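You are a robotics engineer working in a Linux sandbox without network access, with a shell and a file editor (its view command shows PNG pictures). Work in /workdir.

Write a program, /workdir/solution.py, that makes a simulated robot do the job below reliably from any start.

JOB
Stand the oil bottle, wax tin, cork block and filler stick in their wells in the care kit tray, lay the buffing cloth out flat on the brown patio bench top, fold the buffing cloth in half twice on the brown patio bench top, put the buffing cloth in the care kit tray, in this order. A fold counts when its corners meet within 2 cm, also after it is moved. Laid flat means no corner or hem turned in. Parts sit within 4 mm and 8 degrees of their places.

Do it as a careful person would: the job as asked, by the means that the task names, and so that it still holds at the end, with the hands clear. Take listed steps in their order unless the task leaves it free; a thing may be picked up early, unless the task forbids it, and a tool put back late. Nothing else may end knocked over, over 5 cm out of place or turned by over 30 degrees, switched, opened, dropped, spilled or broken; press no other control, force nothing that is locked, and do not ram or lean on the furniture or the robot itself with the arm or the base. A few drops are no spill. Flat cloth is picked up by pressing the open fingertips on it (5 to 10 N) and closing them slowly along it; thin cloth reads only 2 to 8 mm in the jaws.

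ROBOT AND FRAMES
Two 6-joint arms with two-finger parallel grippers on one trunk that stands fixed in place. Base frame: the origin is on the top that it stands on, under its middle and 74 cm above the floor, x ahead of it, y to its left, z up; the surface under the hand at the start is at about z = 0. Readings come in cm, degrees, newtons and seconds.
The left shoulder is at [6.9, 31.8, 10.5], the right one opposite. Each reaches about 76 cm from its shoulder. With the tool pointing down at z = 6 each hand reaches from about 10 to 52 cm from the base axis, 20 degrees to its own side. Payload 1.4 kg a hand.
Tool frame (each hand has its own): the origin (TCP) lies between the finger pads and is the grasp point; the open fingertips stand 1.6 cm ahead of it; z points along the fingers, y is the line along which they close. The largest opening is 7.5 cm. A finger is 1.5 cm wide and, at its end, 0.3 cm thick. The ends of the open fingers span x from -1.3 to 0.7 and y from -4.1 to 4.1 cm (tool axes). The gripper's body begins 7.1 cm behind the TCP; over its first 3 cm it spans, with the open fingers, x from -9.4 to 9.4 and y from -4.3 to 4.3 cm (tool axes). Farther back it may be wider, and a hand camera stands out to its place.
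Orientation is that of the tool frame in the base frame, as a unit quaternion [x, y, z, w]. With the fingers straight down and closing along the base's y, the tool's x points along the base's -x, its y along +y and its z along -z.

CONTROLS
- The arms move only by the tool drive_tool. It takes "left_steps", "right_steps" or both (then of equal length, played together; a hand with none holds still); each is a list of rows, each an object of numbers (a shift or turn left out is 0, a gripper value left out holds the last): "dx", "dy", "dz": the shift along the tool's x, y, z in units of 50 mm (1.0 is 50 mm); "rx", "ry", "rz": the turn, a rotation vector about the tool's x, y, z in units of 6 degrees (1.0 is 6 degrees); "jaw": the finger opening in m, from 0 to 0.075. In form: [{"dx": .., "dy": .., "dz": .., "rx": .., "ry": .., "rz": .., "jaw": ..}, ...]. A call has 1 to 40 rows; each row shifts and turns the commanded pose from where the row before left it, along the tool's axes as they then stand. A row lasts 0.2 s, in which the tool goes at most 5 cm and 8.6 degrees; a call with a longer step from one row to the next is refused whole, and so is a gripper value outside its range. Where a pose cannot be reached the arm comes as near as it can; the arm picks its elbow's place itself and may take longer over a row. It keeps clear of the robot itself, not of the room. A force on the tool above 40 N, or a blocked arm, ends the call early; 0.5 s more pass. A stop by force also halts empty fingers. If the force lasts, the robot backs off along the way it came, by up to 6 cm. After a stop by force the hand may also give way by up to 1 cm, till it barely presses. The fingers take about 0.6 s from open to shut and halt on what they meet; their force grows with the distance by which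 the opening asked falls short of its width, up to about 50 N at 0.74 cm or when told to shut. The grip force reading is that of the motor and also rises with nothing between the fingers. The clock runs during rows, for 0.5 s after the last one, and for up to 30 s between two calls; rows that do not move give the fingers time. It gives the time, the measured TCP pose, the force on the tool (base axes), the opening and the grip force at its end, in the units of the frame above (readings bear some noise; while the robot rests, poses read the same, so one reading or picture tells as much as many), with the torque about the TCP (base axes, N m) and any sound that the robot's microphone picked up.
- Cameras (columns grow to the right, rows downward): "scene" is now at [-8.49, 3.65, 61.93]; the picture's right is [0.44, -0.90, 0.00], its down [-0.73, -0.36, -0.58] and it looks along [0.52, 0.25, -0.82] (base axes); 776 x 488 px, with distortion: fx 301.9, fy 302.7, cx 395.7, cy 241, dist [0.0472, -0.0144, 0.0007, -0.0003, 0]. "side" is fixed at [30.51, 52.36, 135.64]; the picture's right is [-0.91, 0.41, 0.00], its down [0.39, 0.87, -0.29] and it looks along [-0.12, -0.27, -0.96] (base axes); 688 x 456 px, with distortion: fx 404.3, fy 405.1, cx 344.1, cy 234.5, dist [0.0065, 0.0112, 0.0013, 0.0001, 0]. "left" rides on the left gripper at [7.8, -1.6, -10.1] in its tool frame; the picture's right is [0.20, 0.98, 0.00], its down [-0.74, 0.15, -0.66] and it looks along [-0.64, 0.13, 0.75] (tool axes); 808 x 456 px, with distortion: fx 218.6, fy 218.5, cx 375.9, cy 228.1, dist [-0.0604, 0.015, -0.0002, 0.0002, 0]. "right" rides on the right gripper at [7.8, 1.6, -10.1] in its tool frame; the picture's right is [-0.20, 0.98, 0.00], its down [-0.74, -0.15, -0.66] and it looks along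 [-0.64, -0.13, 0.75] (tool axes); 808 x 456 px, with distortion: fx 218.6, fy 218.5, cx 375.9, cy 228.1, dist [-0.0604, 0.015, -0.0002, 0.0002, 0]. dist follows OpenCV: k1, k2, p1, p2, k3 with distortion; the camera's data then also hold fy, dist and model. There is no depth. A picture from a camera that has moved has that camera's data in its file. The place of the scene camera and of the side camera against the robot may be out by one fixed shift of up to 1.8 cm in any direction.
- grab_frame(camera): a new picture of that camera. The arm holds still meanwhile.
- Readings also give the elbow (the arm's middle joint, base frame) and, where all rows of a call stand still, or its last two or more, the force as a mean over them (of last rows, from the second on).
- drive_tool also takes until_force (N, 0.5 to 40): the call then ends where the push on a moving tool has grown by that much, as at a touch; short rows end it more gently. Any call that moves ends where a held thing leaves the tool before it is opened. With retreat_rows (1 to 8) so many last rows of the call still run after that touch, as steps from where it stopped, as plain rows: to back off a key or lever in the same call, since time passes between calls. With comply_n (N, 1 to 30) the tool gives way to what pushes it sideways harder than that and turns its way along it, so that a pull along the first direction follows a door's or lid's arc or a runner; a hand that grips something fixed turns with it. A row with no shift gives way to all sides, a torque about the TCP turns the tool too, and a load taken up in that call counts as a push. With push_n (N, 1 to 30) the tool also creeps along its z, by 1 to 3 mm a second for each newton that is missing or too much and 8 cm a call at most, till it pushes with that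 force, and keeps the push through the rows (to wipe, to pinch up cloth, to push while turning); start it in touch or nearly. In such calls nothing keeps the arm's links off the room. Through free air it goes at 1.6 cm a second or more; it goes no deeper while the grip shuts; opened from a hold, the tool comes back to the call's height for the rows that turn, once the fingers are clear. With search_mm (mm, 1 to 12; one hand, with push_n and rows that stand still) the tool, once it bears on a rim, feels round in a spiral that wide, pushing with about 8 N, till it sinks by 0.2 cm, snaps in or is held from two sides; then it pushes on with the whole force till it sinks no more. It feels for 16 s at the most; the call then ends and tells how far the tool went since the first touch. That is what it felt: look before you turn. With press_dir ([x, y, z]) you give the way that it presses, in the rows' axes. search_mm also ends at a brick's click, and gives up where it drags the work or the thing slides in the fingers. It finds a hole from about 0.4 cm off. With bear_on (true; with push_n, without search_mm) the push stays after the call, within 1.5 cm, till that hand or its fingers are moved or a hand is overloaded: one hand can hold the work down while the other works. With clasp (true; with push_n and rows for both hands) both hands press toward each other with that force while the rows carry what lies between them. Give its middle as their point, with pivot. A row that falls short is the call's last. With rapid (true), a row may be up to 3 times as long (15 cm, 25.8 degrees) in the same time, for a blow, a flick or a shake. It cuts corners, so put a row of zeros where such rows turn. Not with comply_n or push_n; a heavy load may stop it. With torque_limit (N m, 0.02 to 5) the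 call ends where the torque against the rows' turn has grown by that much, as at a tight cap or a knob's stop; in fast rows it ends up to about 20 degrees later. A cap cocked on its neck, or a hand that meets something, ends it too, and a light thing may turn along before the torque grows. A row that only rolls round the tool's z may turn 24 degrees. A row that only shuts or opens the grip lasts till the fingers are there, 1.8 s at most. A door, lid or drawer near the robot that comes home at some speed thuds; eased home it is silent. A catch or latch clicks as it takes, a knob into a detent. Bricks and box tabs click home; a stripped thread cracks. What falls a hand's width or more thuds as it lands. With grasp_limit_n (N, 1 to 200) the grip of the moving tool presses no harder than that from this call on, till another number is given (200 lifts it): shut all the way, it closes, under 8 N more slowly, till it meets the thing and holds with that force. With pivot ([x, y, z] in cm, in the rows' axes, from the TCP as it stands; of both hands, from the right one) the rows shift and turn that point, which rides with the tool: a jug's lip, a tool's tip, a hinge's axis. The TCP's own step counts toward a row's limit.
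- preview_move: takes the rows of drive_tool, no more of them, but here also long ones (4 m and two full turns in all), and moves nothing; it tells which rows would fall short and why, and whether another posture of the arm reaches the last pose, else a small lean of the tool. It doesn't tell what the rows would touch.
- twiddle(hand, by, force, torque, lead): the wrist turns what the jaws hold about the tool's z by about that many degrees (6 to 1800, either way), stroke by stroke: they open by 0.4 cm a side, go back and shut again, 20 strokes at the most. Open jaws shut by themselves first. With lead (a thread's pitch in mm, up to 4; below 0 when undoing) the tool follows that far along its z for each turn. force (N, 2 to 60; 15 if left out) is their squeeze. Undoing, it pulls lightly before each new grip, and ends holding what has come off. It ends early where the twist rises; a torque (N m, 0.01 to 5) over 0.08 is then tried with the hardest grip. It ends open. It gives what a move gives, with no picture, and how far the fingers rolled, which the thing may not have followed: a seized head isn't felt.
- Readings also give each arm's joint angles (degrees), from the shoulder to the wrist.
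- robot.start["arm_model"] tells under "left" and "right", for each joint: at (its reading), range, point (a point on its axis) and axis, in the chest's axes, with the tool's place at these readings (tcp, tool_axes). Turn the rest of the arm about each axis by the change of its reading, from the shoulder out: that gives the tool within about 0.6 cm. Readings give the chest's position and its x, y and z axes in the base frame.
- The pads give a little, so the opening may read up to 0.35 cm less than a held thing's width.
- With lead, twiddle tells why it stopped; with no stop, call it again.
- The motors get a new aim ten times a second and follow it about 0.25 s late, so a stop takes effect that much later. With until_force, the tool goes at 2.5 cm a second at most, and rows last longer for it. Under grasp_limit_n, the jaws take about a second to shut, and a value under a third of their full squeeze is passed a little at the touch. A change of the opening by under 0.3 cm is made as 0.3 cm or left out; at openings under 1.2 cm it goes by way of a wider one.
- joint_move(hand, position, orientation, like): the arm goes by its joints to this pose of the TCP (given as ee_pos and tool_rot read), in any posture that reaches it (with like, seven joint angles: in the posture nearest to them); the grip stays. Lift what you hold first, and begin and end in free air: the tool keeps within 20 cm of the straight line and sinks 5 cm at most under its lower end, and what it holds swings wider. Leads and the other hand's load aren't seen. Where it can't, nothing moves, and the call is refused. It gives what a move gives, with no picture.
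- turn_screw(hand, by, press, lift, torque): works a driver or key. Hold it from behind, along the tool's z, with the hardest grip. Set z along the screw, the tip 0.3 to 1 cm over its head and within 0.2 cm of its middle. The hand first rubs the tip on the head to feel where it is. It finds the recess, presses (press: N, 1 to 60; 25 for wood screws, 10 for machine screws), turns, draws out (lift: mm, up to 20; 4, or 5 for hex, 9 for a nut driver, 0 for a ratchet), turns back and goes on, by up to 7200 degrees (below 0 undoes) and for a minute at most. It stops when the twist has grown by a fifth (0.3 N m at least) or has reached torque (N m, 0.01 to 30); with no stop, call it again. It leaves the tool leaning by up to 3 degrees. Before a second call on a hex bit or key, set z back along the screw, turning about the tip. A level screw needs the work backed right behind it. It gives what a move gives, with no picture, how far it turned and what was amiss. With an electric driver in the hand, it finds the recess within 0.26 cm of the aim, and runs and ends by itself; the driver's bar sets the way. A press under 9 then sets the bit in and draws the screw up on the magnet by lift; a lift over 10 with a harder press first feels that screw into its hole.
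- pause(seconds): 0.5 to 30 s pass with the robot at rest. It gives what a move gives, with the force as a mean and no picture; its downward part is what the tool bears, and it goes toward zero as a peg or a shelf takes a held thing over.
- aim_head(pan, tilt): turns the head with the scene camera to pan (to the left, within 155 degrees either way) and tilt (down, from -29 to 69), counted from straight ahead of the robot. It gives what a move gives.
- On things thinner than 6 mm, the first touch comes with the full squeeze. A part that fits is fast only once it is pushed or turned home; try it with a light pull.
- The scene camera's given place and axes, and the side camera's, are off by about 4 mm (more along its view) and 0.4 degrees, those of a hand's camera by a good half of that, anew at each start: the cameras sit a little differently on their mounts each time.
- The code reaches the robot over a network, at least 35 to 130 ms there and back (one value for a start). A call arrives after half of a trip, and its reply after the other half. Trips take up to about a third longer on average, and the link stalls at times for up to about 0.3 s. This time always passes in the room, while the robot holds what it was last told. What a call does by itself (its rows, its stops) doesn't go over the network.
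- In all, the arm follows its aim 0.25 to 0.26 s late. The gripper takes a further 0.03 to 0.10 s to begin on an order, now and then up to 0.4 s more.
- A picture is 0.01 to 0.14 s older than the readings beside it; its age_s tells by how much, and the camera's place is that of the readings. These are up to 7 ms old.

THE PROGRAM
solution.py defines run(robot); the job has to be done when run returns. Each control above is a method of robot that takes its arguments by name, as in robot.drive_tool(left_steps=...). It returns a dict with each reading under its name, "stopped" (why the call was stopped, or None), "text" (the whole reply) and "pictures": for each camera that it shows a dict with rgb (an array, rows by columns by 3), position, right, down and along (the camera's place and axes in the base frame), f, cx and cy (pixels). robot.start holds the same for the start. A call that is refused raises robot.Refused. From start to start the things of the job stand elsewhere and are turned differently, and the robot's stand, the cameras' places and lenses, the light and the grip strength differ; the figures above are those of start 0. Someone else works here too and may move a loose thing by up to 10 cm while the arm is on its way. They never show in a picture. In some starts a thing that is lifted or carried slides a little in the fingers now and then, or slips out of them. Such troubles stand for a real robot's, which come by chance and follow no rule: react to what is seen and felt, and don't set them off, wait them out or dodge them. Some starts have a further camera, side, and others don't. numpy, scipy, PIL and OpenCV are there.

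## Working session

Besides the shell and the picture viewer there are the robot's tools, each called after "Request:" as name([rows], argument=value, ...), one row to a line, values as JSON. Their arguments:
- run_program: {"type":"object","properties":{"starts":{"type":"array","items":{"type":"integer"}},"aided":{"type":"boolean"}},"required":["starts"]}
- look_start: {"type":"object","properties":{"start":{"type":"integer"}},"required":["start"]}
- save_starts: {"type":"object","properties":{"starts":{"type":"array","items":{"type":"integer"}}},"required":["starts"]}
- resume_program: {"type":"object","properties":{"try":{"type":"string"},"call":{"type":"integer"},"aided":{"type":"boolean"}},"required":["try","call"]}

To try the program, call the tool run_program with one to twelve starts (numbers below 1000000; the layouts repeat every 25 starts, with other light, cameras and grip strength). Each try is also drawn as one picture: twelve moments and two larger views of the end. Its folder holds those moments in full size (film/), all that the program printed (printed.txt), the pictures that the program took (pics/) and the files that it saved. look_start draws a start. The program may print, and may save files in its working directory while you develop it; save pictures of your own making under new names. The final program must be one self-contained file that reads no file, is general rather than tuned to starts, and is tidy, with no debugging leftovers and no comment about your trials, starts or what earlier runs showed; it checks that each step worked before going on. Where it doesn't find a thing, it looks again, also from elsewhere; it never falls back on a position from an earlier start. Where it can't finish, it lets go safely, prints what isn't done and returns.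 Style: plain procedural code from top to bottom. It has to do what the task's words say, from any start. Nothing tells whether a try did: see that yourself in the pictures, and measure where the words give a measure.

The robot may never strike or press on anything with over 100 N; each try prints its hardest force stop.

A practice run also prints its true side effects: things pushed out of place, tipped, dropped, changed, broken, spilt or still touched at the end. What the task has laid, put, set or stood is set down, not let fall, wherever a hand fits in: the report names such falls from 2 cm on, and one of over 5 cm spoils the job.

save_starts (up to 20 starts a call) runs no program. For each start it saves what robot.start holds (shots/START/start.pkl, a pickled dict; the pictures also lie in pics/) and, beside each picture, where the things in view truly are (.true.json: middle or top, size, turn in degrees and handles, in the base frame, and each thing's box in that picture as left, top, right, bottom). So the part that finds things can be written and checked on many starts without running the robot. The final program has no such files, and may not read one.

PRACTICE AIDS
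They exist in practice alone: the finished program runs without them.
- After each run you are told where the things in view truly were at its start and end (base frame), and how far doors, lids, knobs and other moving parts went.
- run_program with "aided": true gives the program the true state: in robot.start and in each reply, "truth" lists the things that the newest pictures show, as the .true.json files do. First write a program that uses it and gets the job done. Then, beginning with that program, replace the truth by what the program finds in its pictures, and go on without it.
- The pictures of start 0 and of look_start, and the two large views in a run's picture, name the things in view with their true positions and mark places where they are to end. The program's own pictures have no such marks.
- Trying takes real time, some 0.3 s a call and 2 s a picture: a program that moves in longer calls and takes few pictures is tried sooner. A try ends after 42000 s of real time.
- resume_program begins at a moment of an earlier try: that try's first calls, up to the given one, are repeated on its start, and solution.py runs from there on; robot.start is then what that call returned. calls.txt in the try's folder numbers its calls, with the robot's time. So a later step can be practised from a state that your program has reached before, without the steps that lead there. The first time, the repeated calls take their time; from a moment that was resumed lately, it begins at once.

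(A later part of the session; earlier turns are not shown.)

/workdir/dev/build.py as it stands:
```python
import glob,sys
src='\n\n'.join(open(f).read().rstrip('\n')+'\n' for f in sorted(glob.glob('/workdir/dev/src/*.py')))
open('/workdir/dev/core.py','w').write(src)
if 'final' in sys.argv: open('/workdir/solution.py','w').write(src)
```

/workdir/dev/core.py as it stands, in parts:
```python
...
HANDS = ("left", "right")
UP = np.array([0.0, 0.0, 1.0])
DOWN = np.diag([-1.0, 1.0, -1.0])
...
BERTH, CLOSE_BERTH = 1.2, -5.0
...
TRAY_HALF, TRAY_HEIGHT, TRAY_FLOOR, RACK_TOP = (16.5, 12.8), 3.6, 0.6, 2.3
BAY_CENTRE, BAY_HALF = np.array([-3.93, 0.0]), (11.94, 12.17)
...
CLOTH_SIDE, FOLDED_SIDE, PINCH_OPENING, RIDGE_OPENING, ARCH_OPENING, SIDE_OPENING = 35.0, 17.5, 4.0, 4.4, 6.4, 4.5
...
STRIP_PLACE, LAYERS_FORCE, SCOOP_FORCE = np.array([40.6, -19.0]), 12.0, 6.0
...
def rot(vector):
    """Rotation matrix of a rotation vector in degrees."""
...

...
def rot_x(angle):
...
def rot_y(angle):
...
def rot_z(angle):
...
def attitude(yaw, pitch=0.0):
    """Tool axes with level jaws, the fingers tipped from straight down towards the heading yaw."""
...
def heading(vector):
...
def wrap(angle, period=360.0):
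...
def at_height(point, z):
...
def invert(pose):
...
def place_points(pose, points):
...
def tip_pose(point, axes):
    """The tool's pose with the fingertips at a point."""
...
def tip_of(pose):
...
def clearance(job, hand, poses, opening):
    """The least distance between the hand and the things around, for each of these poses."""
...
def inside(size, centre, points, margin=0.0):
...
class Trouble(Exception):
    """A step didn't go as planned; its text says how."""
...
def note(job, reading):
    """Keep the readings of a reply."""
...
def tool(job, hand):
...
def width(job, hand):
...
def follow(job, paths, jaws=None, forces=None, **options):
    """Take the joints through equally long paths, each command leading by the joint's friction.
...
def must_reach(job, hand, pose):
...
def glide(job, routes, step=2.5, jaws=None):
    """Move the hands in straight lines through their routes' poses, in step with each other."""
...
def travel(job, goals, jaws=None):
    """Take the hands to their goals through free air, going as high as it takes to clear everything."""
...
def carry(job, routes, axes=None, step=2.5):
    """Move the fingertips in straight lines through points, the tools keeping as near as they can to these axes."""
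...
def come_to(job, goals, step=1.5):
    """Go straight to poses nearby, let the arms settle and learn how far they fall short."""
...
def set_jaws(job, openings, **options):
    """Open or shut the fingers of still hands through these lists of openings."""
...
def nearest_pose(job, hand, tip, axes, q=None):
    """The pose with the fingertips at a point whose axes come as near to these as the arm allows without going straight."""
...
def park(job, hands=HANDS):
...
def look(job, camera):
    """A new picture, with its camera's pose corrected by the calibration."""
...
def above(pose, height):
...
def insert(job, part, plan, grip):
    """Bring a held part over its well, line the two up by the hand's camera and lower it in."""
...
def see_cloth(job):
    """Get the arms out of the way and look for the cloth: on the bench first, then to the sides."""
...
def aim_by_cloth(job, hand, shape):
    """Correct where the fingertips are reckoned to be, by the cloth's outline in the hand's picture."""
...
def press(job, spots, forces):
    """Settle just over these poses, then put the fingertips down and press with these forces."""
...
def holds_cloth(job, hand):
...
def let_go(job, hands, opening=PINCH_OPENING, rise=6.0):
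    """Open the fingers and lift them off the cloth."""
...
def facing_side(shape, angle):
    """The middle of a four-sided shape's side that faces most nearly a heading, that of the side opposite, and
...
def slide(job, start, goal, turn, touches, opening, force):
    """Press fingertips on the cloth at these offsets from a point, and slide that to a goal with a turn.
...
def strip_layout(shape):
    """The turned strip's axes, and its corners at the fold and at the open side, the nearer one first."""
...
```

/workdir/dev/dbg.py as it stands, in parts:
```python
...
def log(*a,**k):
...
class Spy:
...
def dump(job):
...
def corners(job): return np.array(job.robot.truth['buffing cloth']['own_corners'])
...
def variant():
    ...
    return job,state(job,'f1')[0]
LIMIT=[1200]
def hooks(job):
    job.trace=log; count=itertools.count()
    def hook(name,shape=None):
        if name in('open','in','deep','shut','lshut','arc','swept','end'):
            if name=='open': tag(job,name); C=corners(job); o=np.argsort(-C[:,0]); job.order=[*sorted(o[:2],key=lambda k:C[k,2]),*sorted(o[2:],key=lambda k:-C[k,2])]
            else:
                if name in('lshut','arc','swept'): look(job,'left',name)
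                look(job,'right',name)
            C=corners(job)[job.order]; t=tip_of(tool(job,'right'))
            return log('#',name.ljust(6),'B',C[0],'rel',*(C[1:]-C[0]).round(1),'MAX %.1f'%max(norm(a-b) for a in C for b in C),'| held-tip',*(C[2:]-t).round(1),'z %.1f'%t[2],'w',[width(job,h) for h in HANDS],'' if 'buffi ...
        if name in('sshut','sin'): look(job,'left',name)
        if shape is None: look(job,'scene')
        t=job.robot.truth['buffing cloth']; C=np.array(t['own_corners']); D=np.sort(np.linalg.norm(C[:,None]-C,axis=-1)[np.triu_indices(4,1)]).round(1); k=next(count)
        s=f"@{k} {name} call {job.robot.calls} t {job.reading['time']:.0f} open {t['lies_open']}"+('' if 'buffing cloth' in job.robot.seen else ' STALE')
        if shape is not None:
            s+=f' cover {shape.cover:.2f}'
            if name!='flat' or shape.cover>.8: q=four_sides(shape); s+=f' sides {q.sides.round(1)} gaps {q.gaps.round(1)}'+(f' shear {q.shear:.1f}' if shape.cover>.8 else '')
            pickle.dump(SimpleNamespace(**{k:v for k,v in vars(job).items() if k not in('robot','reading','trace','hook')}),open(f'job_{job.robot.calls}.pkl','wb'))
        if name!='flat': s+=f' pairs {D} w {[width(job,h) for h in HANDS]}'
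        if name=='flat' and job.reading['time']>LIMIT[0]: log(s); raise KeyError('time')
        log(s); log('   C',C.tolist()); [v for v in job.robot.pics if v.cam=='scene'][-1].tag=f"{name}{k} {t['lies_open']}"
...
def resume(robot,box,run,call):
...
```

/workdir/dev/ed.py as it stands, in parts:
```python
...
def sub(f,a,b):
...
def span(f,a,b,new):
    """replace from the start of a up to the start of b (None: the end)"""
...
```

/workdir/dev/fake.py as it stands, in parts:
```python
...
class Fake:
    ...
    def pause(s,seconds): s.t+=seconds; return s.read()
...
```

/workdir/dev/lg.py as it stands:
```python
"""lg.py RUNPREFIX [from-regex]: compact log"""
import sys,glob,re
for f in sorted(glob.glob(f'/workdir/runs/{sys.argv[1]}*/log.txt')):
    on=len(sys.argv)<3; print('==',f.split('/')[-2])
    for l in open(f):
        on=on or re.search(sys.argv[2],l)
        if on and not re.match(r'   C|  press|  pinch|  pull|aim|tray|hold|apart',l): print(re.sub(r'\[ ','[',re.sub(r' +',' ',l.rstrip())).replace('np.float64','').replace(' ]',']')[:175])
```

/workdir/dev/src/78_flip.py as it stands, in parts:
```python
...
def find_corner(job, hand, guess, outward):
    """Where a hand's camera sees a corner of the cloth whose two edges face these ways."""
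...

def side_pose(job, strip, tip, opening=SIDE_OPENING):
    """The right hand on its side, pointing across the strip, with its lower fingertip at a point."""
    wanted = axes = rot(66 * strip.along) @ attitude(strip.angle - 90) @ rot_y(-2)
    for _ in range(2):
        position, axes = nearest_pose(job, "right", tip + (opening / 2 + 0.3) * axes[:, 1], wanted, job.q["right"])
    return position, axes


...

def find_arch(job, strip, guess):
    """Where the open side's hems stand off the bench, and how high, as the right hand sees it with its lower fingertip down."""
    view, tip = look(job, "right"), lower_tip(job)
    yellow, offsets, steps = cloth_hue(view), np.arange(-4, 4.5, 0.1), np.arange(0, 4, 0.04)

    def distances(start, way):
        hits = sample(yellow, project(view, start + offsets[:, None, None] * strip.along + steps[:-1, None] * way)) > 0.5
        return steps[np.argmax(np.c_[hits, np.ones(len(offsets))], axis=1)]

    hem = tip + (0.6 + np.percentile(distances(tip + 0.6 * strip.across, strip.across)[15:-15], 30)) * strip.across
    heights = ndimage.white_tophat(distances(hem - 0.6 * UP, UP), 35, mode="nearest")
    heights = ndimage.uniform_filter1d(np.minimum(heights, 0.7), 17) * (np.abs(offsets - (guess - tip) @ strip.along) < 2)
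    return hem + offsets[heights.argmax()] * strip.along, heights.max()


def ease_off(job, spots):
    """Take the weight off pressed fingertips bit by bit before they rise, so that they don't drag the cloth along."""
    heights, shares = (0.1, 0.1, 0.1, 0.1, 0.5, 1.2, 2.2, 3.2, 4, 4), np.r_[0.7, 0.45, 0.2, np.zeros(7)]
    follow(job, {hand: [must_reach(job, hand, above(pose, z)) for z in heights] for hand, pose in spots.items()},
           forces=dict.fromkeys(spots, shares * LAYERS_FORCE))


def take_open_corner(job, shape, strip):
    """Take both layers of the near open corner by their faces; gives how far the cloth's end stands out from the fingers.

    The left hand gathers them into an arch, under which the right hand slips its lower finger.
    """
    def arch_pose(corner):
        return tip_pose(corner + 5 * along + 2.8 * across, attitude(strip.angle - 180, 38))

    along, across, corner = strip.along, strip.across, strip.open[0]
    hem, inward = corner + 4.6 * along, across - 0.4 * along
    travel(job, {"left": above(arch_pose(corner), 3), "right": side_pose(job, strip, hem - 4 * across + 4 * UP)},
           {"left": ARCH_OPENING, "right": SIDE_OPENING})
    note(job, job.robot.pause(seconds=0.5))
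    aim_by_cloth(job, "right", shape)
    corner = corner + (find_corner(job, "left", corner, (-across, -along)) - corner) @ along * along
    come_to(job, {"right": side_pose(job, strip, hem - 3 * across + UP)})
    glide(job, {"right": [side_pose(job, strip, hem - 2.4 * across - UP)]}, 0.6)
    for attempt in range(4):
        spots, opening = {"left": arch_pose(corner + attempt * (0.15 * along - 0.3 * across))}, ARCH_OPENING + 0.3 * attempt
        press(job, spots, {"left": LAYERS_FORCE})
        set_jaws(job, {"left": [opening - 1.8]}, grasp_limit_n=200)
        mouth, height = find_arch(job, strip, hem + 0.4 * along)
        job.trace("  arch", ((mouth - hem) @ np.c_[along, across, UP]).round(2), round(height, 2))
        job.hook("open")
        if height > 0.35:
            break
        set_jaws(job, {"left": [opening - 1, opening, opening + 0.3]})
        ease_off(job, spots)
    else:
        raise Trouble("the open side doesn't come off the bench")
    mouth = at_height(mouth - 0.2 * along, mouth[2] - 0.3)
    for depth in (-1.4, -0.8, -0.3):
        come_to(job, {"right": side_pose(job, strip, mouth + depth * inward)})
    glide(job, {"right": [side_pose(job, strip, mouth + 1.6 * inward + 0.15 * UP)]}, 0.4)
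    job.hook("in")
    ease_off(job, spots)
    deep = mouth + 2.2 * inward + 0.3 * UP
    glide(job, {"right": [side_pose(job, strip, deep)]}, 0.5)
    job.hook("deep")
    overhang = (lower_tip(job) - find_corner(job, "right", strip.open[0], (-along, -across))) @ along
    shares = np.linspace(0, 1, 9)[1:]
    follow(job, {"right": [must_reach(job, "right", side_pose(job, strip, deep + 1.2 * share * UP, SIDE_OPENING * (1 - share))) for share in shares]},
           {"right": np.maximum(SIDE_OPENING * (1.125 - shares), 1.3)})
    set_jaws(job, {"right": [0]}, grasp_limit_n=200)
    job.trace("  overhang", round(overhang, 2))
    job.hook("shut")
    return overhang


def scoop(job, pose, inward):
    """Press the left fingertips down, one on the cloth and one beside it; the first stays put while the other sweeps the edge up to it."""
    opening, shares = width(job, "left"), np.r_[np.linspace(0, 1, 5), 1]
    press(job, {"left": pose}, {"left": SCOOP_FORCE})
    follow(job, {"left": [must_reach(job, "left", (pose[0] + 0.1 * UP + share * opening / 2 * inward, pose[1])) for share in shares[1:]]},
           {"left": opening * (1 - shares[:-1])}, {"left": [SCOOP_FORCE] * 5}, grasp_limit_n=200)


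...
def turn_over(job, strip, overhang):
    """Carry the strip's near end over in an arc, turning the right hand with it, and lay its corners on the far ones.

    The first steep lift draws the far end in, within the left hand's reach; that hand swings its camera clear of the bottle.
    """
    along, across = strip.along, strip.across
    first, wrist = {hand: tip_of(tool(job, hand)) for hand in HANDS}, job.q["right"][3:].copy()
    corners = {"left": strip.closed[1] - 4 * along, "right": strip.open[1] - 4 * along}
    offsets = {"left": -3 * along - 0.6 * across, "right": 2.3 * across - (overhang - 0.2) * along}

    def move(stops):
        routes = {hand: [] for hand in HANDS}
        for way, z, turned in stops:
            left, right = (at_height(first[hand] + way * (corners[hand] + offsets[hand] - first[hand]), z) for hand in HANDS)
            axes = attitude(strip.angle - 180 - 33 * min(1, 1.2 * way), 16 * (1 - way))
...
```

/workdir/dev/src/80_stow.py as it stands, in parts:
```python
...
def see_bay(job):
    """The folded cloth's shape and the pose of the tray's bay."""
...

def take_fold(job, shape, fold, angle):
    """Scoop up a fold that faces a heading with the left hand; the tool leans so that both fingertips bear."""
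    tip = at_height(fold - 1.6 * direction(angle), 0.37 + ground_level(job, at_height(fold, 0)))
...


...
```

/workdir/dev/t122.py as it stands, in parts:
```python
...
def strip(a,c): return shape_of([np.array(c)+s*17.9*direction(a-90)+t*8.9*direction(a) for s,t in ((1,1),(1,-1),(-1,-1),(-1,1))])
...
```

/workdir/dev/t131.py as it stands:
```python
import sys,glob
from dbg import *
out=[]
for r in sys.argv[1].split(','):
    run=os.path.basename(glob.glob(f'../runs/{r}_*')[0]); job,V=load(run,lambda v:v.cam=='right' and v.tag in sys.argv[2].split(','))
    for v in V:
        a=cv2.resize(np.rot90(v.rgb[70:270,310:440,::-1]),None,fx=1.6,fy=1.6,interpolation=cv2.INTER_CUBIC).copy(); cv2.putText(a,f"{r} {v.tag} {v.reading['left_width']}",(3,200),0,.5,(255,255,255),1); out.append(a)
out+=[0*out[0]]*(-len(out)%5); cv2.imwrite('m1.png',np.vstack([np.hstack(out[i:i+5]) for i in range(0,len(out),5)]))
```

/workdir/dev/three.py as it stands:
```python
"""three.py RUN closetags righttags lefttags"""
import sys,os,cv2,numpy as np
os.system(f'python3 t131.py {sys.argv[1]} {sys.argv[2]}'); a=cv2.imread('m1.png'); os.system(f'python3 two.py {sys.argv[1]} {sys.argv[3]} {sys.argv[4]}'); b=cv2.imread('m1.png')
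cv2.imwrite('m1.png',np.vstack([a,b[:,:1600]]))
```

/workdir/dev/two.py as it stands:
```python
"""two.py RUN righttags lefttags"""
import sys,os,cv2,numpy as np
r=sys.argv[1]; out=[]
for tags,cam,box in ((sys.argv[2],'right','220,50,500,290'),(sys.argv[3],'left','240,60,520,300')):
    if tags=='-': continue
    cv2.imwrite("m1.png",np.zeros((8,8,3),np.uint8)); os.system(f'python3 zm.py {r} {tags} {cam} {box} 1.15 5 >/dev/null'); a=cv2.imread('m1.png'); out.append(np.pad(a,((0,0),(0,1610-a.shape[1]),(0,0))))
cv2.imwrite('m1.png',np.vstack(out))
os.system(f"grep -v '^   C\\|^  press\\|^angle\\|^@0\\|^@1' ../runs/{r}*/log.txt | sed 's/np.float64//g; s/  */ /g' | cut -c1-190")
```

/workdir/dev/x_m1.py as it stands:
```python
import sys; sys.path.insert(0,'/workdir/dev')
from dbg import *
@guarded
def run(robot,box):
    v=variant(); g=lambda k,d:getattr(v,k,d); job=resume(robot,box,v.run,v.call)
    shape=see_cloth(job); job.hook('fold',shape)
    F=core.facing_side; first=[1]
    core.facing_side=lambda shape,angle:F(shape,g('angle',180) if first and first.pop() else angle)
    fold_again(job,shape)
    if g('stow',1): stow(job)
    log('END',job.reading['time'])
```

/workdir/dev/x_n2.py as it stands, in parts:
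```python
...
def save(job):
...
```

```bash
cd /workdir; cat dev/fake.py; cat dev/t141.py
```

```text
"""kinematic stand-in for the robot"""
from dbg import *
class Fake:
    def __init__(s,job):
        s.cmd={h:forward(h,job.q[h]) for h in HANDS}; s.q={h:job.q[h].copy() for h in HANDS}; s.w={h:4. for h in HANDS}; s.t=0; s.calls=0; s.rows=[]; s.pics=[SimpleNamespace(cam='scene')]; s.job=job; s.worst={}
        job.command=dict(s.cmd); job.robot=s; note(job,s.read())
    def read(s):
        r={'text':'','time':s.t,'stopped':None,'head pan, tilt':np.zeros(2)}
        for h,side in zip(HANDS,(-1,1)):
            q=s.q[h]; r[h+'_joint angles']=[side*q[0],q[1],0,q[2]+90,q[3]+90,90-side*q[4],-side*q[5]]; r[h+'_width']=s.w[h]; r[h+'_force']=[0,0,0]
            r[h+'_ee_pos']=forward(h,q)[0]; r[h+'_tool_rot']=Rotation.from_matrix(forward(h,q)[1]).as_quat()
        return r
    def pause(s,seconds): s.t+=seconds; return s.read()
    def drive_tool(s,left_steps=None,right_steps=None,**k):
        n=len(left_steps or right_steps); s.calls+=1; s.t+=.5+.2*n; rows=[]
        for i in range(n):
            for h,st in zip(HANDS,(left_steps,right_steps)):
                if st:
                    w=st[i]; s.cmd[h]=compose(s.cmd[h],(5*np.array([w.get(k,0) for k in('dx','dy','dz')]),rot(6*np.array([w.get(k,0) for k in('rx','ry','rz')]))))
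                    if 'jaw' in w: s.w[h]=max(.24,100*w['jaw'])
            for h in HANDS:
                c=inverse(h,s.cmd[h])
                if c is None: print('BEYOND',h,s.cmd[h][0])
                else: s.q[h]=c-np.clip(c-s.q[h],-FRICTION_LAG,FRICTION_LAG)
            q=s.q; P={h:true_pose(s.job,h,q[h]) for h in HANDS}
            rows.append(np.r_[tip_of(P['left']),tip_of(P['right']),arm_gap(s.job,q),[clearance(s.job,h,[P[h]],s.w[h])[0] for h in HANDS],[math.degrees(math.acos(min(1,-P[h][1][2,2]))) for h in HANDS]])
        s.rows.append(np.array(rows)); return s.read()
def shape_of(poly,cell=.2):
    ground=grid_points((-25,75),(-75,100),cell,.2); mask=np.zeros(ground.shape[:2],np.uint8)
    cv2.fillPoly(mask,[np.round((np.array(poly)-ground[0,0,:2])/cell).astype(np.int32)[:,::-1]],1)
    contour=cv2.findContours(mask,cv2.RETR_EXTERNAL,cv2.CHAIN_APPROX_NONE)[0][0]; points=ground[mask>0][:,:2]
    return SimpleNamespace(outline=ground[contour[:,0,1],contour[:,0,0],:2],points=points,middle=points.mean(0),cover=len(points)*(cell/35)**2,cell=cell,origin=ground[0,0,:2],level=.2,depth=cv2.distanceTransform(mask,cv2.DIST_L2,5)*cell)
def fake_job(run='033_start3'):
    job=pickle.load(open(f'/workdir/runs/{run}/job_parts.pkl','rb')); job.failed_spots=[]; job.trace=print; job.hook=lambda *a:None; Fake(job); return job
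core.stretch=lambda job:hands_apart(job)
core.aim_by_cloth=lambda *a:None; core.cloth_reach=lambda *a:[17.5,17.5]
import dbg; dbg.log=print
from fake import *
import x_s3; x_s3.log=print
for tray in ((32.5,12),(27.5,12),(32.5,22)):
    job=pickle.load(open('../runs/195_start130/job_70.pkl','rb')); job.trace=print; job.hook=lambda *a:None; F=Fake(job); job.tray=(np.array([*tray,0.]),job.tray[1]); true_parts(job)
    bay=compose(job.tray,(at_height(BAY_CENTRE,0),np.eye(3)))
    def see(tag,f): R=np.vstack(F.rows); F.rows=[]; print(tag,'gap,clL,clR',R[:,6:9].min(0).round(1),'tilt',R[-1,9].round(),job.q['left'].round())
    x_s3.go(job,lambda k,d:dict(look=0).get(k,d),np.array([29,-16.]),90,bay,see)
```

```bash
cd /workdir/dev; cat ed.py; cp -r src src_198; python3 - <<'E'
from ed import *
f='78_flip.py'
span(f,'def side_pose','def find_arch','''def side_pose(job, hand, wanted, tip, opening=SIDE_OPENING):
    """A hand on its side, as near as it gets to the wanted axes, with its lower fingertip at a point."""
    axes = wanted
    for _ in range(2):
        position, axes = nearest_pose(job, hand, tip + (opening / 2 + 0.3) * axes[:, 1] * np.sign(axes[2, 1]), wanted, job.q[hand])
    return position, axes


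def lower_tip(job, hand):
    pose = tool(job, hand)
    return tip_of(pose) - (width(job, hand) / 2 + 0.3) * pose[1][:, 1] * np.sign(pose[1][2, 1])


def clamp(job, hand, axes, tip, shift):
    """Shut a hand that lies on its side, while its lower fingertip goes from a point by a shift."""
    shares = np.linspace(0, 1, 9)[1:]
    follow(job, {hand: [must_reach(job, hand, side_pose(job, hand, axes, tip + share * shift, SIDE_OPENING * (1 - share))) for share in shares]},
           {hand: np.maximum(SIDE_OPENING * (1.125 - shares), 1.3)})
    set_jaws(job, {hand: [0]}, grasp_limit_n=200)


''')
E
grep -n "def find_arch" -B4 src/78_flip.py
```

```text
"""edit helpers"""
def sub(f,a,b):
    f='/workdir/dev/src/'+f if '/' not in f else f
    s=open(f).read(); assert s.count(a)>=1,(f,a); open(f,'w').write(s.replace(a,b))
def span(f,a,b,new):
    """replace from the start of a up to the start of b (None: the end)"""
    f='/workdir/dev/src/'+f if '/' not in f else f
    s=open(f).read(); i=s.index(a); j=s.index(b,i+1) if b else len(s); open(f,'w').write(s[:i]+new+s[j:])
57-           {hand: np.maximum(SIDE_OPENING * (1.125 - shares), 1.3)})
58-    set_jaws(job, {hand: [0]}, grasp_limit_n=200)
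59-
60-
61:def find_arch(job, strip, guess):
```

```bash
cd /workdir/dev; python3 - <<'E'
from ed import *
f='78_flip.py'
sub(f,'look(job, "right"), lower_tip(job)','look(job, "right"), lower_tip(job, "right")')
span(f,'def take_open_corner','def scoop','''def take_open_corner(job, shape, strip):
    """Take both layers of the near open corner by their faces; gives how far the cloth's end stands out from the fingers.

    The left hand gathers them into an arch, under which the right hand slips its lower finger.
    """
    def arch_pose(corner):
        return tip_pose(corner + 5 * along + 2.8 * across, attitude(strip.angle - 180, 38))

    def finger_at(tip):
        return side_pose(job, "right", axes, tip)

    def overhang():
        return (lower_tip(job, "right") - find_corner(job, "right", corner, (-along, -across))) @ along

    along, across, corner = strip.along, strip.across, strip.open[0]
    hem, inward, axes = corner + 4.6 * along, across - 0.4 * along, rot(66 * along) @ attitude(strip.angle - 90) @ rot_y(-2)
    travel(job, {"left": above(arch_pose(corner), 3), "right": finger_at(hem - 4 * across + 4 * UP)},
           {"left": ARCH_OPENING, "right": SIDE_OPENING})
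    note(job, job.robot.pause(seconds=0.5))
    aim_by_cloth(job, "right", shape)
    corner = corner + (find_corner(job, "left", corner, (-across, -along)) - corner) @ along * along
    come_to(job, {"right": finger_at(hem - 3 * across + UP)})
    glide(job, {"right": [finger_at(hem - 2.4 * across - UP)]}, 0.6)
    for attempt in range(4):
        spots, opening = {"left": arch_pose(corner + attempt * (0.15 * along - 0.3 * across))}, ARCH_OPENING + 0.3 * attempt
        press(job, spots, {"left": LAYERS_FORCE})
        set_jaws(job, {"left": [opening - 1.8]}, grasp_limit_n=200)
        mouth, height = find_arch(job, strip, hem + 0.4 * along)
        job.trace("  arch", ((mouth - hem) @ np.c_[along, across, UP]).round(2), round(height, 2))
        job.hook("open")
        if height > 0.35:
            break
        set_jaws(job, {"left": [opening - 1, opening, opening + 0.3]})
        ease_off(job, spots, LAYERS_FORCE)
    else:
        raise Trouble("the open side doesn't come off the bench")
    mouth = at_height(mouth - 0.2 * along, mouth[2] - 0.3)
    for depth in (-1.4, -0.8, -0.3):
        come_to(job, {"right": finger_at(mouth + depth * inward)})
    glide(job, {"right": [finger_at(mouth + 1.6 * inward + 0.15 * UP)]}, 0.4)
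    job.hook("in")
    ease_off(job, spots, LAYERS_FORCE)
    deep = mouth + 2.2 * inward + 0.3 * UP
    glide(job, {"right": [finger_at(deep)]}, 0.5)
    excess = min(overhang() - 2.6, deep[0] - 24.5)
    job.trace("  excess", round(excess, 2))
    if excess > 0.5:
        deep = deep - excess * along
        glide(job, {"right": [finger_at(deep)]}, 0.5)
    job.hook("deep")
    beyond = overhang()
    clamp(job, "right", axes, deep, 1.2 * UP + across)
    job.trace("  overhang", round(beyond, 2))
    job.hook("shut")
    return beyond


''')
sub(f,'def ease_off(job, spots):','def ease_off(job, spots, force):')
sub(f,'shares * LAYERS_FORCE','shares * force')
sub(f,'"left": -3 * along - 0.6 * across, "right": 2.3 * across - (overhang - 0.2) * along','"left": -3 * along - 1.6 * across, "right": 2.4 * across - (overhang + 0.2) * along')
f='80_stow.py'
span(f,'def take_fold',None,'''def take_fold(job, fold, angle):
    """Take a fold that faces a heading by its faces: the right hand holds the cloth down while the left slips a finger under it."""
    def finger_at(depth, z):
        return side_pose(job, "left", axes, fold - depth * out + z * UP)

    out, along, _ = rot_z(angle).T
    fold, axes = at_height(fold, 0), rot(62 * along) @ attitude(angle - 90)
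    pin = {"right": nearest_pose(job, "right", fold - 6.5 * out + 0.4 * UP, attitude(angle, 25))}
    if clearance(job, "left", [finger_at(-3, 0)], SIDE_OPENING)[0] < 0.5:
        raise Trouble("there is no room for the hand beside the fold")
    travel(job, {"left": finger_at(-3, 3.5), "right": above(pin["right"], 3)}, {"left": SIDE_OPENING, "right": 7.5})
    note(job, job.robot.pause(seconds=0.5))
    fold = fold + (find_corner(job, "left", fold + FOLDED_SIDE / 2 * along, (out, along)) - fold) @ out * out
    press(job, pin, {"right": 4.0})
    come_to(job, {"left": finger_at(-2.4, 1)})
    glide(job, {"left": [finger_at(-1.6, -0.5), finger_at(1, -0.4), finger_at(3, -0.1)]}, 0.5)
    ease_off(job, pin, 4.0)
    clamp(job, "left", axes, fold - 3 * out + 0.2 * UP, 0.8 * UP)
    job.hook("sshut")
    park(job, ["right"])
    if not holds_cloth(job, "left"):
        raise Trouble("the fingers don't get hold of the folded cloth")


def draw_in(job, bay):
    """Draw the cloth that the left hand holds by its fold over the tray's wall, and slip the fingers off it."""
    (x, y, _), wall = place_points(invert(bay), tip_of(tool(job, "left"))), -TRAY_HALF[1]
    for tilt, route in ((45, [(x, y + 3, 3), (0, wall - 3, 5.5), (0, wall + 4, 5.5), (0, wall + 9, 3.5)]), (35, [(0, 5.4, 2.5), (0, 6.5, 1.8)])):
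        carry(job, {"left": place_points(bay, route)}, {"left": bay[1] @ rot_x(-tilt) @ DOWN}, 2)
    set_jaws(job, {"left": [2.2]})
    carry(job, {"left": place_points(bay, [(0, 8.5, 4.5), (0, 8.5, 9)])}, step=1)
    job.hook("sin")


def stow(job):
    """Turn the folded cloth's last fold towards the tray, and draw it by that fold into the bay."""
    angle, problem = 180.0, "the cloth doesn't come to lie in the bay"
    for _ in range(10):
        try:
            shape, bay = see_bay(job)
            local = place_points(invert(bay), np.c_[shape.points, np.zeros(len(shape.points))])
            job.trace("  in bay", inside(BAY_HALF, (0, 0), local, 0).mean(), local.min(0), local.max(0))
            if inside(BAY_HALF, (0, 0), local, 0).mean() > 0.985:
                return
            fold, hems, angle = facing_side(shape, angle)
            turn, ready = wrap(heading(bay[1][:, 1]) - angle), np.array([max(bay[0][0], 26.5), min(bay[0][1] - 30, -15.5)])
            if abs(turn) > 8 or np.any(np.abs(fold - ready) > (2.5, 2)):
                slide(job, (fold + hems) / 2, ready - FOLDED_SIDE / 2 * bay[1][:2, 1], 1.12 * turn, {"right": np.zeros(2)}, 7.5, 6.0)
                angle += turn
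                continue
            job.berth = CLOSE_BERTH
            take_fold(job, fold, angle)
            draw_in(job, bay)
        except Trouble as trouble:
            job.trace("TROUBLE", trouble)
            problem = trouble
            let_go(job, [hand for hand in HANDS if tip_of(tool(job, hand))[2] < 10] or ["left"], 3.5)
        finally:
            job.berth = BERTH
    raise Trouble(problem)
''')
E
grep -n "def inside" -A6 src/*.py; grep -n "lower_tip\|side_pose" *.py | grep -v "^core" | head -20; python3 build.py; cp x_m1.py ../solution.py; echo "run='188_start130',call=9,angle=90" > queue.txt
```

```text
src/30_tray.py:19:def inside(size, centre, points, margin=0.0):
src/30_tray.py-20-    offset = points[..., :2] - centre
src/30_tray.py-21-    if len(size) == 1:
src/30_tray.py-22-        return np.linalg.norm(offset, axis=-1) < size[0] - margin
src/30_tray.py-23-    return np.all(np.abs(offset) < np.array(size) - margin, axis=-1)
src/30_tray.py-24-
src/30_tray.py-25-
t134.py:6:        job.q=v.arms; job.reading=v.reading; t=x_n5.lower_tip(job); t[2]=0; X,n=direction(15),direction(105)
x_n5.py:7:def lower_tip(job): p=tool(job,'right'); return tip_of(p)-(width(job,'right')/2+.3)*p[1][:,1]
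x_n5.py:24:    def at(tag): log('   ',tag,((lower_tip(job)-hem)@R2).round(2),job.reading['right_force'])
x_n5.py:34:            view=look(job,'right','open'); new,size=opening_in(view,lower_tip(job),X,n,at_height(E['right'][0]+a*X,0)); log('opening',((new-hem)@R2).round(2),round(size,2))
x_n6.py:5:from x_n5 import lower_tip,opening_in
x_n6.py:17:            view=look(job,'right',tag); log('   ',tag,((lower_tip(job)-hem)@R2).round(2),'B,T',*((corners(job)[near]-at_height(c,0))@R2).round(1),'w',width(job,'left'),width(job,'right'),job.reading['right_force']); return view
x_n6.py:27:            if gA>0: view=see('open'); new,size=opening_in(view,lower_tip(job),X,n,at_height(c+a*X,0)); log('      opening',((new-hem)@R2).round(2),round(size,2))
```

Request:
resume_program(try="188_start130", call=366, aided=true)

```text
start 130: the program ran to its end; ended at 763 s after 39 calls; force stops 0; side effects: ck cloth is still touched; picture: runs/199_start130/film.png
truly, at the start (base frame, cm): worktop oil bottle middle [50.2, 34.7, 5.2], turned 119.0 degrees; wax tin middle [39.8, -10.5, 1.9], turned -20.0 degrees; cork block middle [54.2, 0.0, 1.9], turned 137.0 degrees; filler stick middle [59.3, 22.9, 3.4], turned 0.0 degrees; buffing cloth middle [9.4, 66.1, 2.1], its own corners [[22.5, 68.5, 0.4], [10.2, 70.7, 0.1], [-3.1, 69.0, 0.1], [5.3, 56.1, 0.1]], 20% lying open; brown patio bench top top [27.0, -15.0, 0.0], turned -90.0 degrees; care kit tray top [28.6, 17.0, 0.6], turned -90.0 degrees; care kit tray middle [32.5, 17.0, 1.8], turned 90.0 degrees
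truly, at the end (base frame, cm): worktop oil bottle middle [44.7, 8.1, 5.8], turned 55.0 degrees; wax tin middle [44.5, 14.8, 2.5], turned -19.0 degrees; cork block middle [44.6, 21.9, 2.5], turned -90.0 degrees; filler stick middle [44.7, 26.8, 4.0], turned -13.0 degrees; buffing cloth middle [38.7, -18.5, 0.7], its own corners [[21.0, -25.3, 3.7], [55.0, -27.6, 0.3], [55.6, -28.1, 0.2], [22.8, -25.4, 3.1]], 47% lying open; brown patio bench top top [27.0, -15.0, 0.0], turned -90.0 degrees; care kit tray top [28.6, 17.0, 0.6], turned -90.0 degrees; care kit tray middle [32.5, 17.0, 1.8], turned 90.0 degrees; care kit carton middle [4.5, -61.0, 5.5], turned 96.0 degrees
```

```bash
cd /workdir/dev; python3 lg.py 199
```

```text
== 199_start130
VARIANT run='188_start130',call=9,angle=90
@0 fold call 1 t 704 open 0.51 cover 0.54 sides [35.8 17.8 36.5 17.9] gaps [0.2 0.3 0.5 0.5] pairs [0.4 0.6 34.8 35.1 35.3 35.6] w [0.0, 0.0]
 edge 1 edge 13 edge 0 edge 13 corner left [0. 0.13]
 arch [-1.59 -0.56 0.29] 0.55
# open B [56.4 -28.9 0.2] rel [-0.5 0.4 0.1] [-33.6 2.3 0.3] [-33.6 2.3 -0.1] MAX 33.7 | held-tip [-3.8 1.4 -2.1] [-3.8 1.4 -2.5] z 2.6 w [4.44, 4.51]
# in B [56.4 -28.9 0.2] rel [-0.5 0.4 0.1] [-33.6 2.3 0.5] [-33.5 2.4 0.3] MAX 33.7 | held-tip [-1.5 -1.9 -2.] [-1.4 -1.8 -2.2] z 2.7 w [4.44, 4.51]
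 edge 8 edge 1 edge 13 edge 1 corner right [0.63 0.]
 excess -0.4
# deep B [56.4 -28.9 0.2] rel [-0.5 0.4 0.1] [-34.8 2.4 0.7] [-34. 2.4 0.6] MAX 34.9 | held-tip [-2.5 -2.5 -1.8] [-1.7 -2.5 -1.9] z 2.7 w [4.72, 4.53]
 edge 8 edge 1 edge 13 edge 1 corner right [0.63 0.]
 overhang 2.67
# shut B [56.4 -28.9 0.2] rel [-0.5 0.4 0.2] [-35.2 3.2 2.4] [-33.4 3.2 1.8] MAX 35.4 | held-tip [-2.3 -2.3 1.2] [-0.5 -2.3 0.6] z 1.4 w [4.72, 0.27]
 edge 13 edge 7 edge 13 edge 8 corner left [-0.83 0.8]
# lshut B [55.6 -28.1 0.2] rel [-0.6 0.5 0.1] [-34.4 2.5 2.5] [-32.7 2.4 1.8] MAX 34.6 | held-tip [-2.3 -2.3 1.3] [-0.6 -2.4 0.6] z 1.4 w [0.26, 0.27]
SHORT ["right hand out of reach, approached as far as the arm can: row 3 (row 3: the arm would meet the robot's body; short by 1.6 cm and 5.0 degrees)"] [[26.0, -11.0, 7.0], [
FAILED raceback (most recent call last):
 File "/workdir/dev/dbg.py", line 95, in run
 try: f(Spy(robot),box)
 ~^^^^^^^^^^^^^^^^
 File "solution.py", line 9, in run
 fold_again(job,shape)
 ~~~~~~~~~~^^^^^^^^^^^
 File "/workdir/dev/core.py", line 2325, in fold_again
 turn_over(job, strip, overhang)
 ~~~~~~~~~^^^^^^^^^^^^^^^^^^^^^^
 File "/workdir/dev/core.py", line 2301, in turn_over
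 move(stops)
 ~~~~^^^^^^^
 File "/workdir/dev/core.py", line 2293, in move
 follow(job, paths)
 ~~~~~~^^^^^^^^^^^^
 File "/workdir/dev/core.py", line 688, in follow
 send(job, commands, jaws, **options)
 ~~~~^^^^^^^^^^^^^^^^^^^^^^^^^^^^^^^^
 File "/workdir/dev/core.py", line 655, in send
 raise Trouble(problem)
core.Trouble: right hand out of reach, approached as far as the arm can: row 3 (row 3: the arm would meet the robot's body; short by 1.6 cm and 5.0 degrees)
```

```bash
cd /workdir/dev; grep SHORT ../runs/199_start130/log.txt; python3 three.py 199 open,in,deep,shut arc,swept,end lshut,swept,sshut,sin >/dev/null; ls t13*.py t14*.py; cat t140.py | head -40
```

```text
SHORT ["right hand out of reach, approached as far as the arm can: row 3 (row 3: the arm would meet the robot's body; short by 1.6 cm and 5.0 degrees)"] [[26.0, -11.0, 7.0], [24.0, -25.0, 3.0]] [[64.0, 35.0, 0.0, 72.0, 56.0, 83.0, -26.0], [-27.0, 22.0, 0.0, 134.0, 62.0, 31.0, -38.0]]
t13.py
t130.py
t131.py
t132.py
t133.py
t134.py
t135.py
t136.py
t137.py
t138.py
t139.py
t14.py
t140.py
t141.py
t142.py
import glob,re,numpy as np
np.set_printoptions(precision=1,suppress=True)
for f in sorted(glob.glob('../runs/*/log.txt')):
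    L=open(f).read().splitlines(); S=[(l,np.array(eval(L[i+1][5:]))) for i,l in enumerate(L) if re.match(r'@\d+ stow',l)]
    for (a,A),(b,B) in zip(S,S[1:]):
        if B[:,1].mean()-A[:,1].mean()>15 and np.ptp(A[:,:2],axis=0).max()<4:
            o=np.argsort(A[:,2]); r=lambda C:(C[o]-C[o[0]])[1:,:2]
            print(f.split('/')[2],'before',*r(A),'change',*(r(B)-r(A)),'z',B[o,2])Traceback (most recent call last):
  File "/workdir/dev/zm.py", line 9, in <module>
    mont(ims,int(sys.argv[6]),1,'/workdir/dev/m1.png',lab)
    ~~~~^^^^^^^^^^^^^^^^^^^^^^^^^^^^^^^^^^^^^^^^^^^^^^^^^^
  File "/workdir/dev/mont.py", line 5, in mont
    h=max(i.shape[0] for i in ims); w=max(i.shape[1] for i in ims)
ValueError: max() iterable argument is empty
```

View /workdir/dev/m1.png

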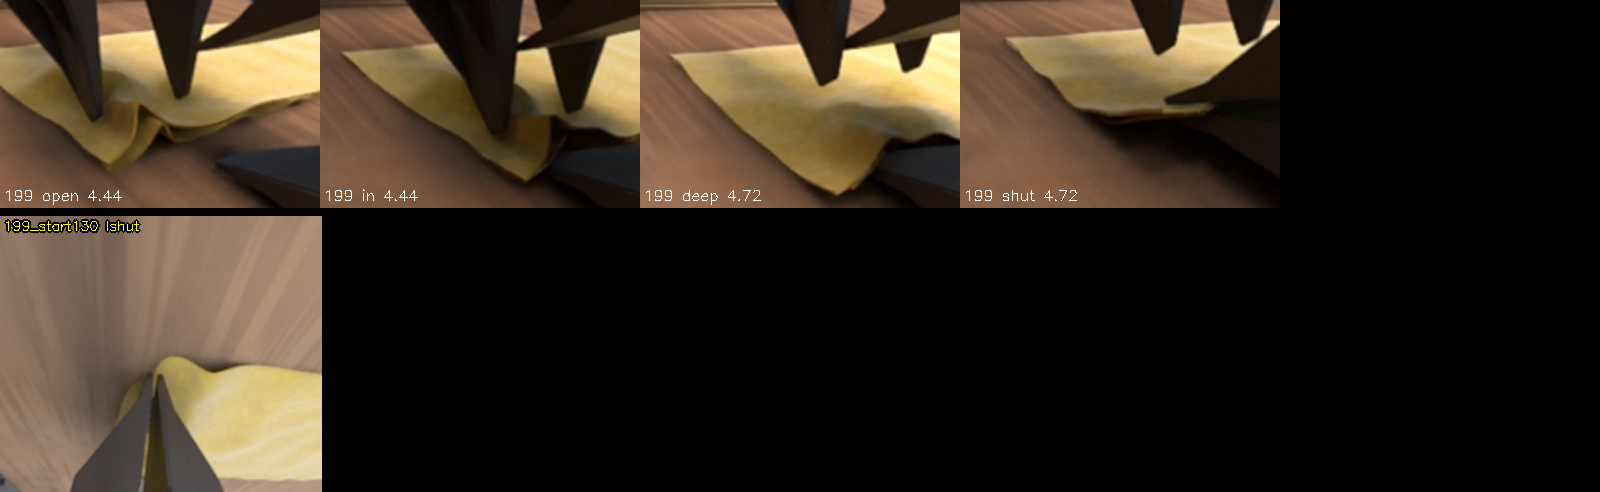

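```bash
cd /workdir/dev; tail -42 ../runs/199_start130/calls.txt | cut -c1-110; cat zm.py; for r in 188 192 193 194 195; do echo $r; grep -E "^# (in|deep|shut|end) " ../runs/${r}_start130/log.txt | cut -c1-170; done
```

```text
364 696.7 s drive_tool
365 704.4 s drive_tool
366 704.5 s grab_frame
367 704.6 s grab_frame
368 713.4 s drive_tool
369 714.6 s pause
370 714.7 s grab_frame
371 714.9 s grab_frame
372 716.5 s drive_tool
373 717.6 s pause
374 719.4 s drive_tool
375 720.4 s drive_tool
376 721.5 s pause
377 723.6 s drive_tool
378 725.4 s drive_tool
379 725.4 s grab_frame
380 726.6 s drive_tool
381 727.7 s pause
382 728.6 s drive_tool
383 729.7 s pause
384 730.7 s drive_tool
385 731.8 s pause
386 734.0 s drive_tool
387 734.0 s grab_frame
388 737.4 s drive_tool
389 738.8 s drive_tool
390 738.8 s grab_frame
391 739.0 s grab_frame
392 739.1 s grab_frame
393 741.4 s drive_tool
394 746.9 s drive_tool
395 747.0 s grab_frame
396 748.8 s drive_tool
397 749.9 s pause
398 750.0 s grab_frame
399 751.5 s drive_tool
400 752.6 s pause
401 754.8 s drive_tool
402 761.2 s drive_tool
403 761.2 s grab_frame
404 761.4 s grab_frame
405 762.7 s drive_tool
"""zm.py runs tags cam x0,y0,x1,y1 zoom cols: zoomed, brightened crops"""
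from show import *
ims=[];lab=[]; tags=sys.argv[2].split(','); cam=sys.argv[3]; x0,y0,x1,y1=eval(sys.argv[4]); Z=float(sys.argv[5])
for d in sorted(sum([glob.glob(f'/workdir/runs/{r}*') for r in sys.argv[1].split(',')],[])):
    run=d.split('/')[-1]; job,V=load(run,lambda v:v.cam==cam and v.tag and any(v.tag.startswith(t) for t in tags))
    for v in V:
        im=cv2.resize(((v.rgb[y0:y1,x0:x1,::-1]/255.)**.6*255).astype(np.uint8),None,fx=Z,fy=Z,interpolation=cv2.INTER_CUBIC)
        ims.append(im); lab.append(run+' '+v.tag)
mont(ims,int(sys.argv[6]),1,'/workdir/dev/m1.png',lab)
188
# in     B [ 56.4 -28.9   0.2] rel [-0.5  0.4  0.1] [-33.7   2.4   0.6] [-33.2   2.4   0.6] MAX 33.8 | held-tip [-2.4 -2.3 -1.8] [-1.9 -2.3 -1.8] z 2.6 w [4.46, 4.51] 
# in     B [ 56.4 -28.9   0.2] rel [-0.5  0.4  0.1] [-34.1   3.1   1.9] [-33.3   2.4   1. ] MAX 34.3 | held-tip [-2.8 -1.7 -0.5] [-2.  -2.4 -1.4] z 2.6 w [6.45, 4.51] 
# in     B [ 56.4 -28.9   0.2] rel [-0.5  0.4  0.1] [-34.2   2.3   0.7] [-33.4   2.3   0.7] MAX 34.3 | held-tip [-2.9 -2.6 -1.8] [-2.1 -2.6 -1.8] z 2.7 w [6.46, 4.53] 
# deep   B [ 56.4 -28.9   0.2] rel [-0.5  0.4  0.1] [-34.5   2.5   0.8] [-33.6   2.6   0.9] MAX 34.6 | held-tip [-2.9 -2.9 -1.7] [-2.  -2.8 -1.6] z 2.7 w [6.46, 4.53] 
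# shut   B [ 56.4 -28.9   0.2] rel [-0.5  0.4  0.1] [-34.9   2.8   2. ] [-33.4   2.7   1.7] MAX 35.1 | held-tip [-3.  -2.   0.8] [-1.5 -2.1  0.5] z 1.4 w [6.46, 0.29] 
# end    B [ 55.4 -26.7   0.1] rel [-0.5  0.3  0.2] [-1.1 -2.4  0. ] [-1.9 -2.1  0.2] MAX 2.8 | held-tip [ 4.5  2.8 -7. ] [ 3.7  3.1 -6.8] z 7.1 w [1.57, 1.4] 
192
193
194
195
# in     B [ 56.7 -28.8   0.2] rel [-0.6  0.4  0.1] [-34.2   2.3   0.6] [-34.2   2.3   0.1] MAX 34.3 | held-tip [-5.3 -1.1 -1.8] [-5.3 -1.1 -2.3] z 2.6 w [4.68, 4.51] 
# deep   B [ 56.7 -28.8   0.2] rel [-0.6  0.4  0.2] [-34.9   2.4   0.2] [-34.4   2.4   0. ] MAX 35.0 | held-tip [-5.5 -2.2 -2.2] [-5.  -2.2 -2.4] z 2.6 w [4.68, 4.51] 
# shut   B [ 56.6 -28.8   0.2] rel [-0.6  0.4  0.2] [-34.9   2.6   0.8] [-34.4   2.6   0.7] MAX 35.0 | held-tip [-5.2 -1.6 -0.4] [-4.7 -1.6 -0.5] z 1.4 w [4.68, 0.26] 
# end    B [ 53.1 -30.8   0.1] rel [-0.5  0.4  0.2] [-0.8  0.7  0.5] [-0.6  2.4  0.8] MAX 2.6 | held-tip [ 5.4  3.5 -6.5] [ 5.6  5.2 -6.2] z 7.1 w [1.63, 1.44] 
```

```bash
cd /workdir/dev; python3 - <<'E'
from ed import *
sub('/workdir/dev/dbg.py',"""            C=corners(job)[job.order]; t=tip_of(tool(job,'right'))
""","""            C=corners(job)[job.order]; t=tip_of(tool(job,'right')); save(job); log('  call',job.robot.calls)
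""")
sub('/workdir/dev/dbg.py',"LIMIT=[1200]","LIMIT=[1200]\ndef save(job): pickle.dump(SimpleNamespace(**{k:v for k,v in vars(job).items() if k not in('robot','reading','trace','hook')}),open(f'job_{job.robot.calls}.pkl','wb'))")
E
cat > x_c1.py <<'E'
import sys; sys.path.insert(0,'/workdir/dev')
from dbg import *
@guarded
def run(robot,box):
    v=variant(); g=lambda k,d:getattr(v,k,d); job=resume(robot,box,'188_start130',9)
    shape=see_cloth(job); strip=strip_layout(shape); job.berth=-5; job.strip=strip
    def clamp(job,hand,axes,tip,shift):
        job.ax=axes; job.deep=tip; save(job); log('SAVED',job.robot.calls)
        for w in (3.3,2.3,1.5,.8,0):
            s=1-w/4.5
            follow(job,{hand:[must_reach(job,hand,side_pose(job,hand,axes,tip+s*shift,w))]*2},{hand:[width(job,hand),w]},grasp_limit_n=200); job.hook('shut'); log('   low',lower_tip(job,hand),tool(job,hand)[1][:,0])
        raise KeyError
    core.clamp=clamp
    take_open_corner(job,shape,strip)
E
cp x_c1.py ../solution.py; echo "a=0" > queue.txt
```

```text
(no output)
```

Request:
resume_program(try="188_start130", call=366, aided=true)

```text
start 130: the program ran to its end; ended at 749 s after 37 calls; force stops 0; side effects: ck cloth is still touched; picture: runs/200_start130/film.png
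truly, at the start (base frame, cm): worktop oil bottle middle [50.2, 34.7, 5.2], turned 119.0 degrees; wax tin middle [39.8, -10.5, 1.9], turned -20.0 degrees; cork block middle [54.2, 0.0, 1.9], turned 137.0 degrees; filler stick middle [59.3, 22.9, 3.4], turned 0.0 degrees; buffing cloth middle [9.4, 66.1, 2.1], its own corners [[22.5, 68.5, 0.4], [10.2, 70.7, 0.1], [-3.1, 69.0, 0.1], [5.3, 56.1, 0.1]], 20% lying open; brown patio bench top top [27.0, -15.0, 0.0], turned -90.0 degrees; care kit tray top [28.6, 17.0, 0.6], turned -90.0 degrees; care kit tray middle [32.5, 17.0, 1.8], turned 90.0 degrees
truly, at the end (base frame, cm): worktop oil bottle middle [44.7, 8.1, 5.8], turned 55.0 degrees; wax tin middle [44.5, 14.8, 2.5], turned -19.0 degrees; cork block middle [44.6, 21.9, 2.5], turned -90.0 degrees; filler stick middle [44.7, 26.8, 4.0], turned -13.0 degrees; buffing cloth middle [39.4, -19.0, 0.3], its own corners [[21.4, -25.7, 2.2], [56.1, -28.4, 0.4], [56.7, -28.8, 0.2], [21.8, -25.6, 2.0]], 50% lying open; brown patio bench top top [27.0, -15.0, 0.0], turned -90.0 degrees; care kit tray top [28.6, 17.0, 0.6], turned -90.0 degrees; care kit tray middle [32.5, 17.0, 1.8], turned 90.0 degrees; care kit carton middle [4.5, -61.0, 5.5], turned 96.0 degrees
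```

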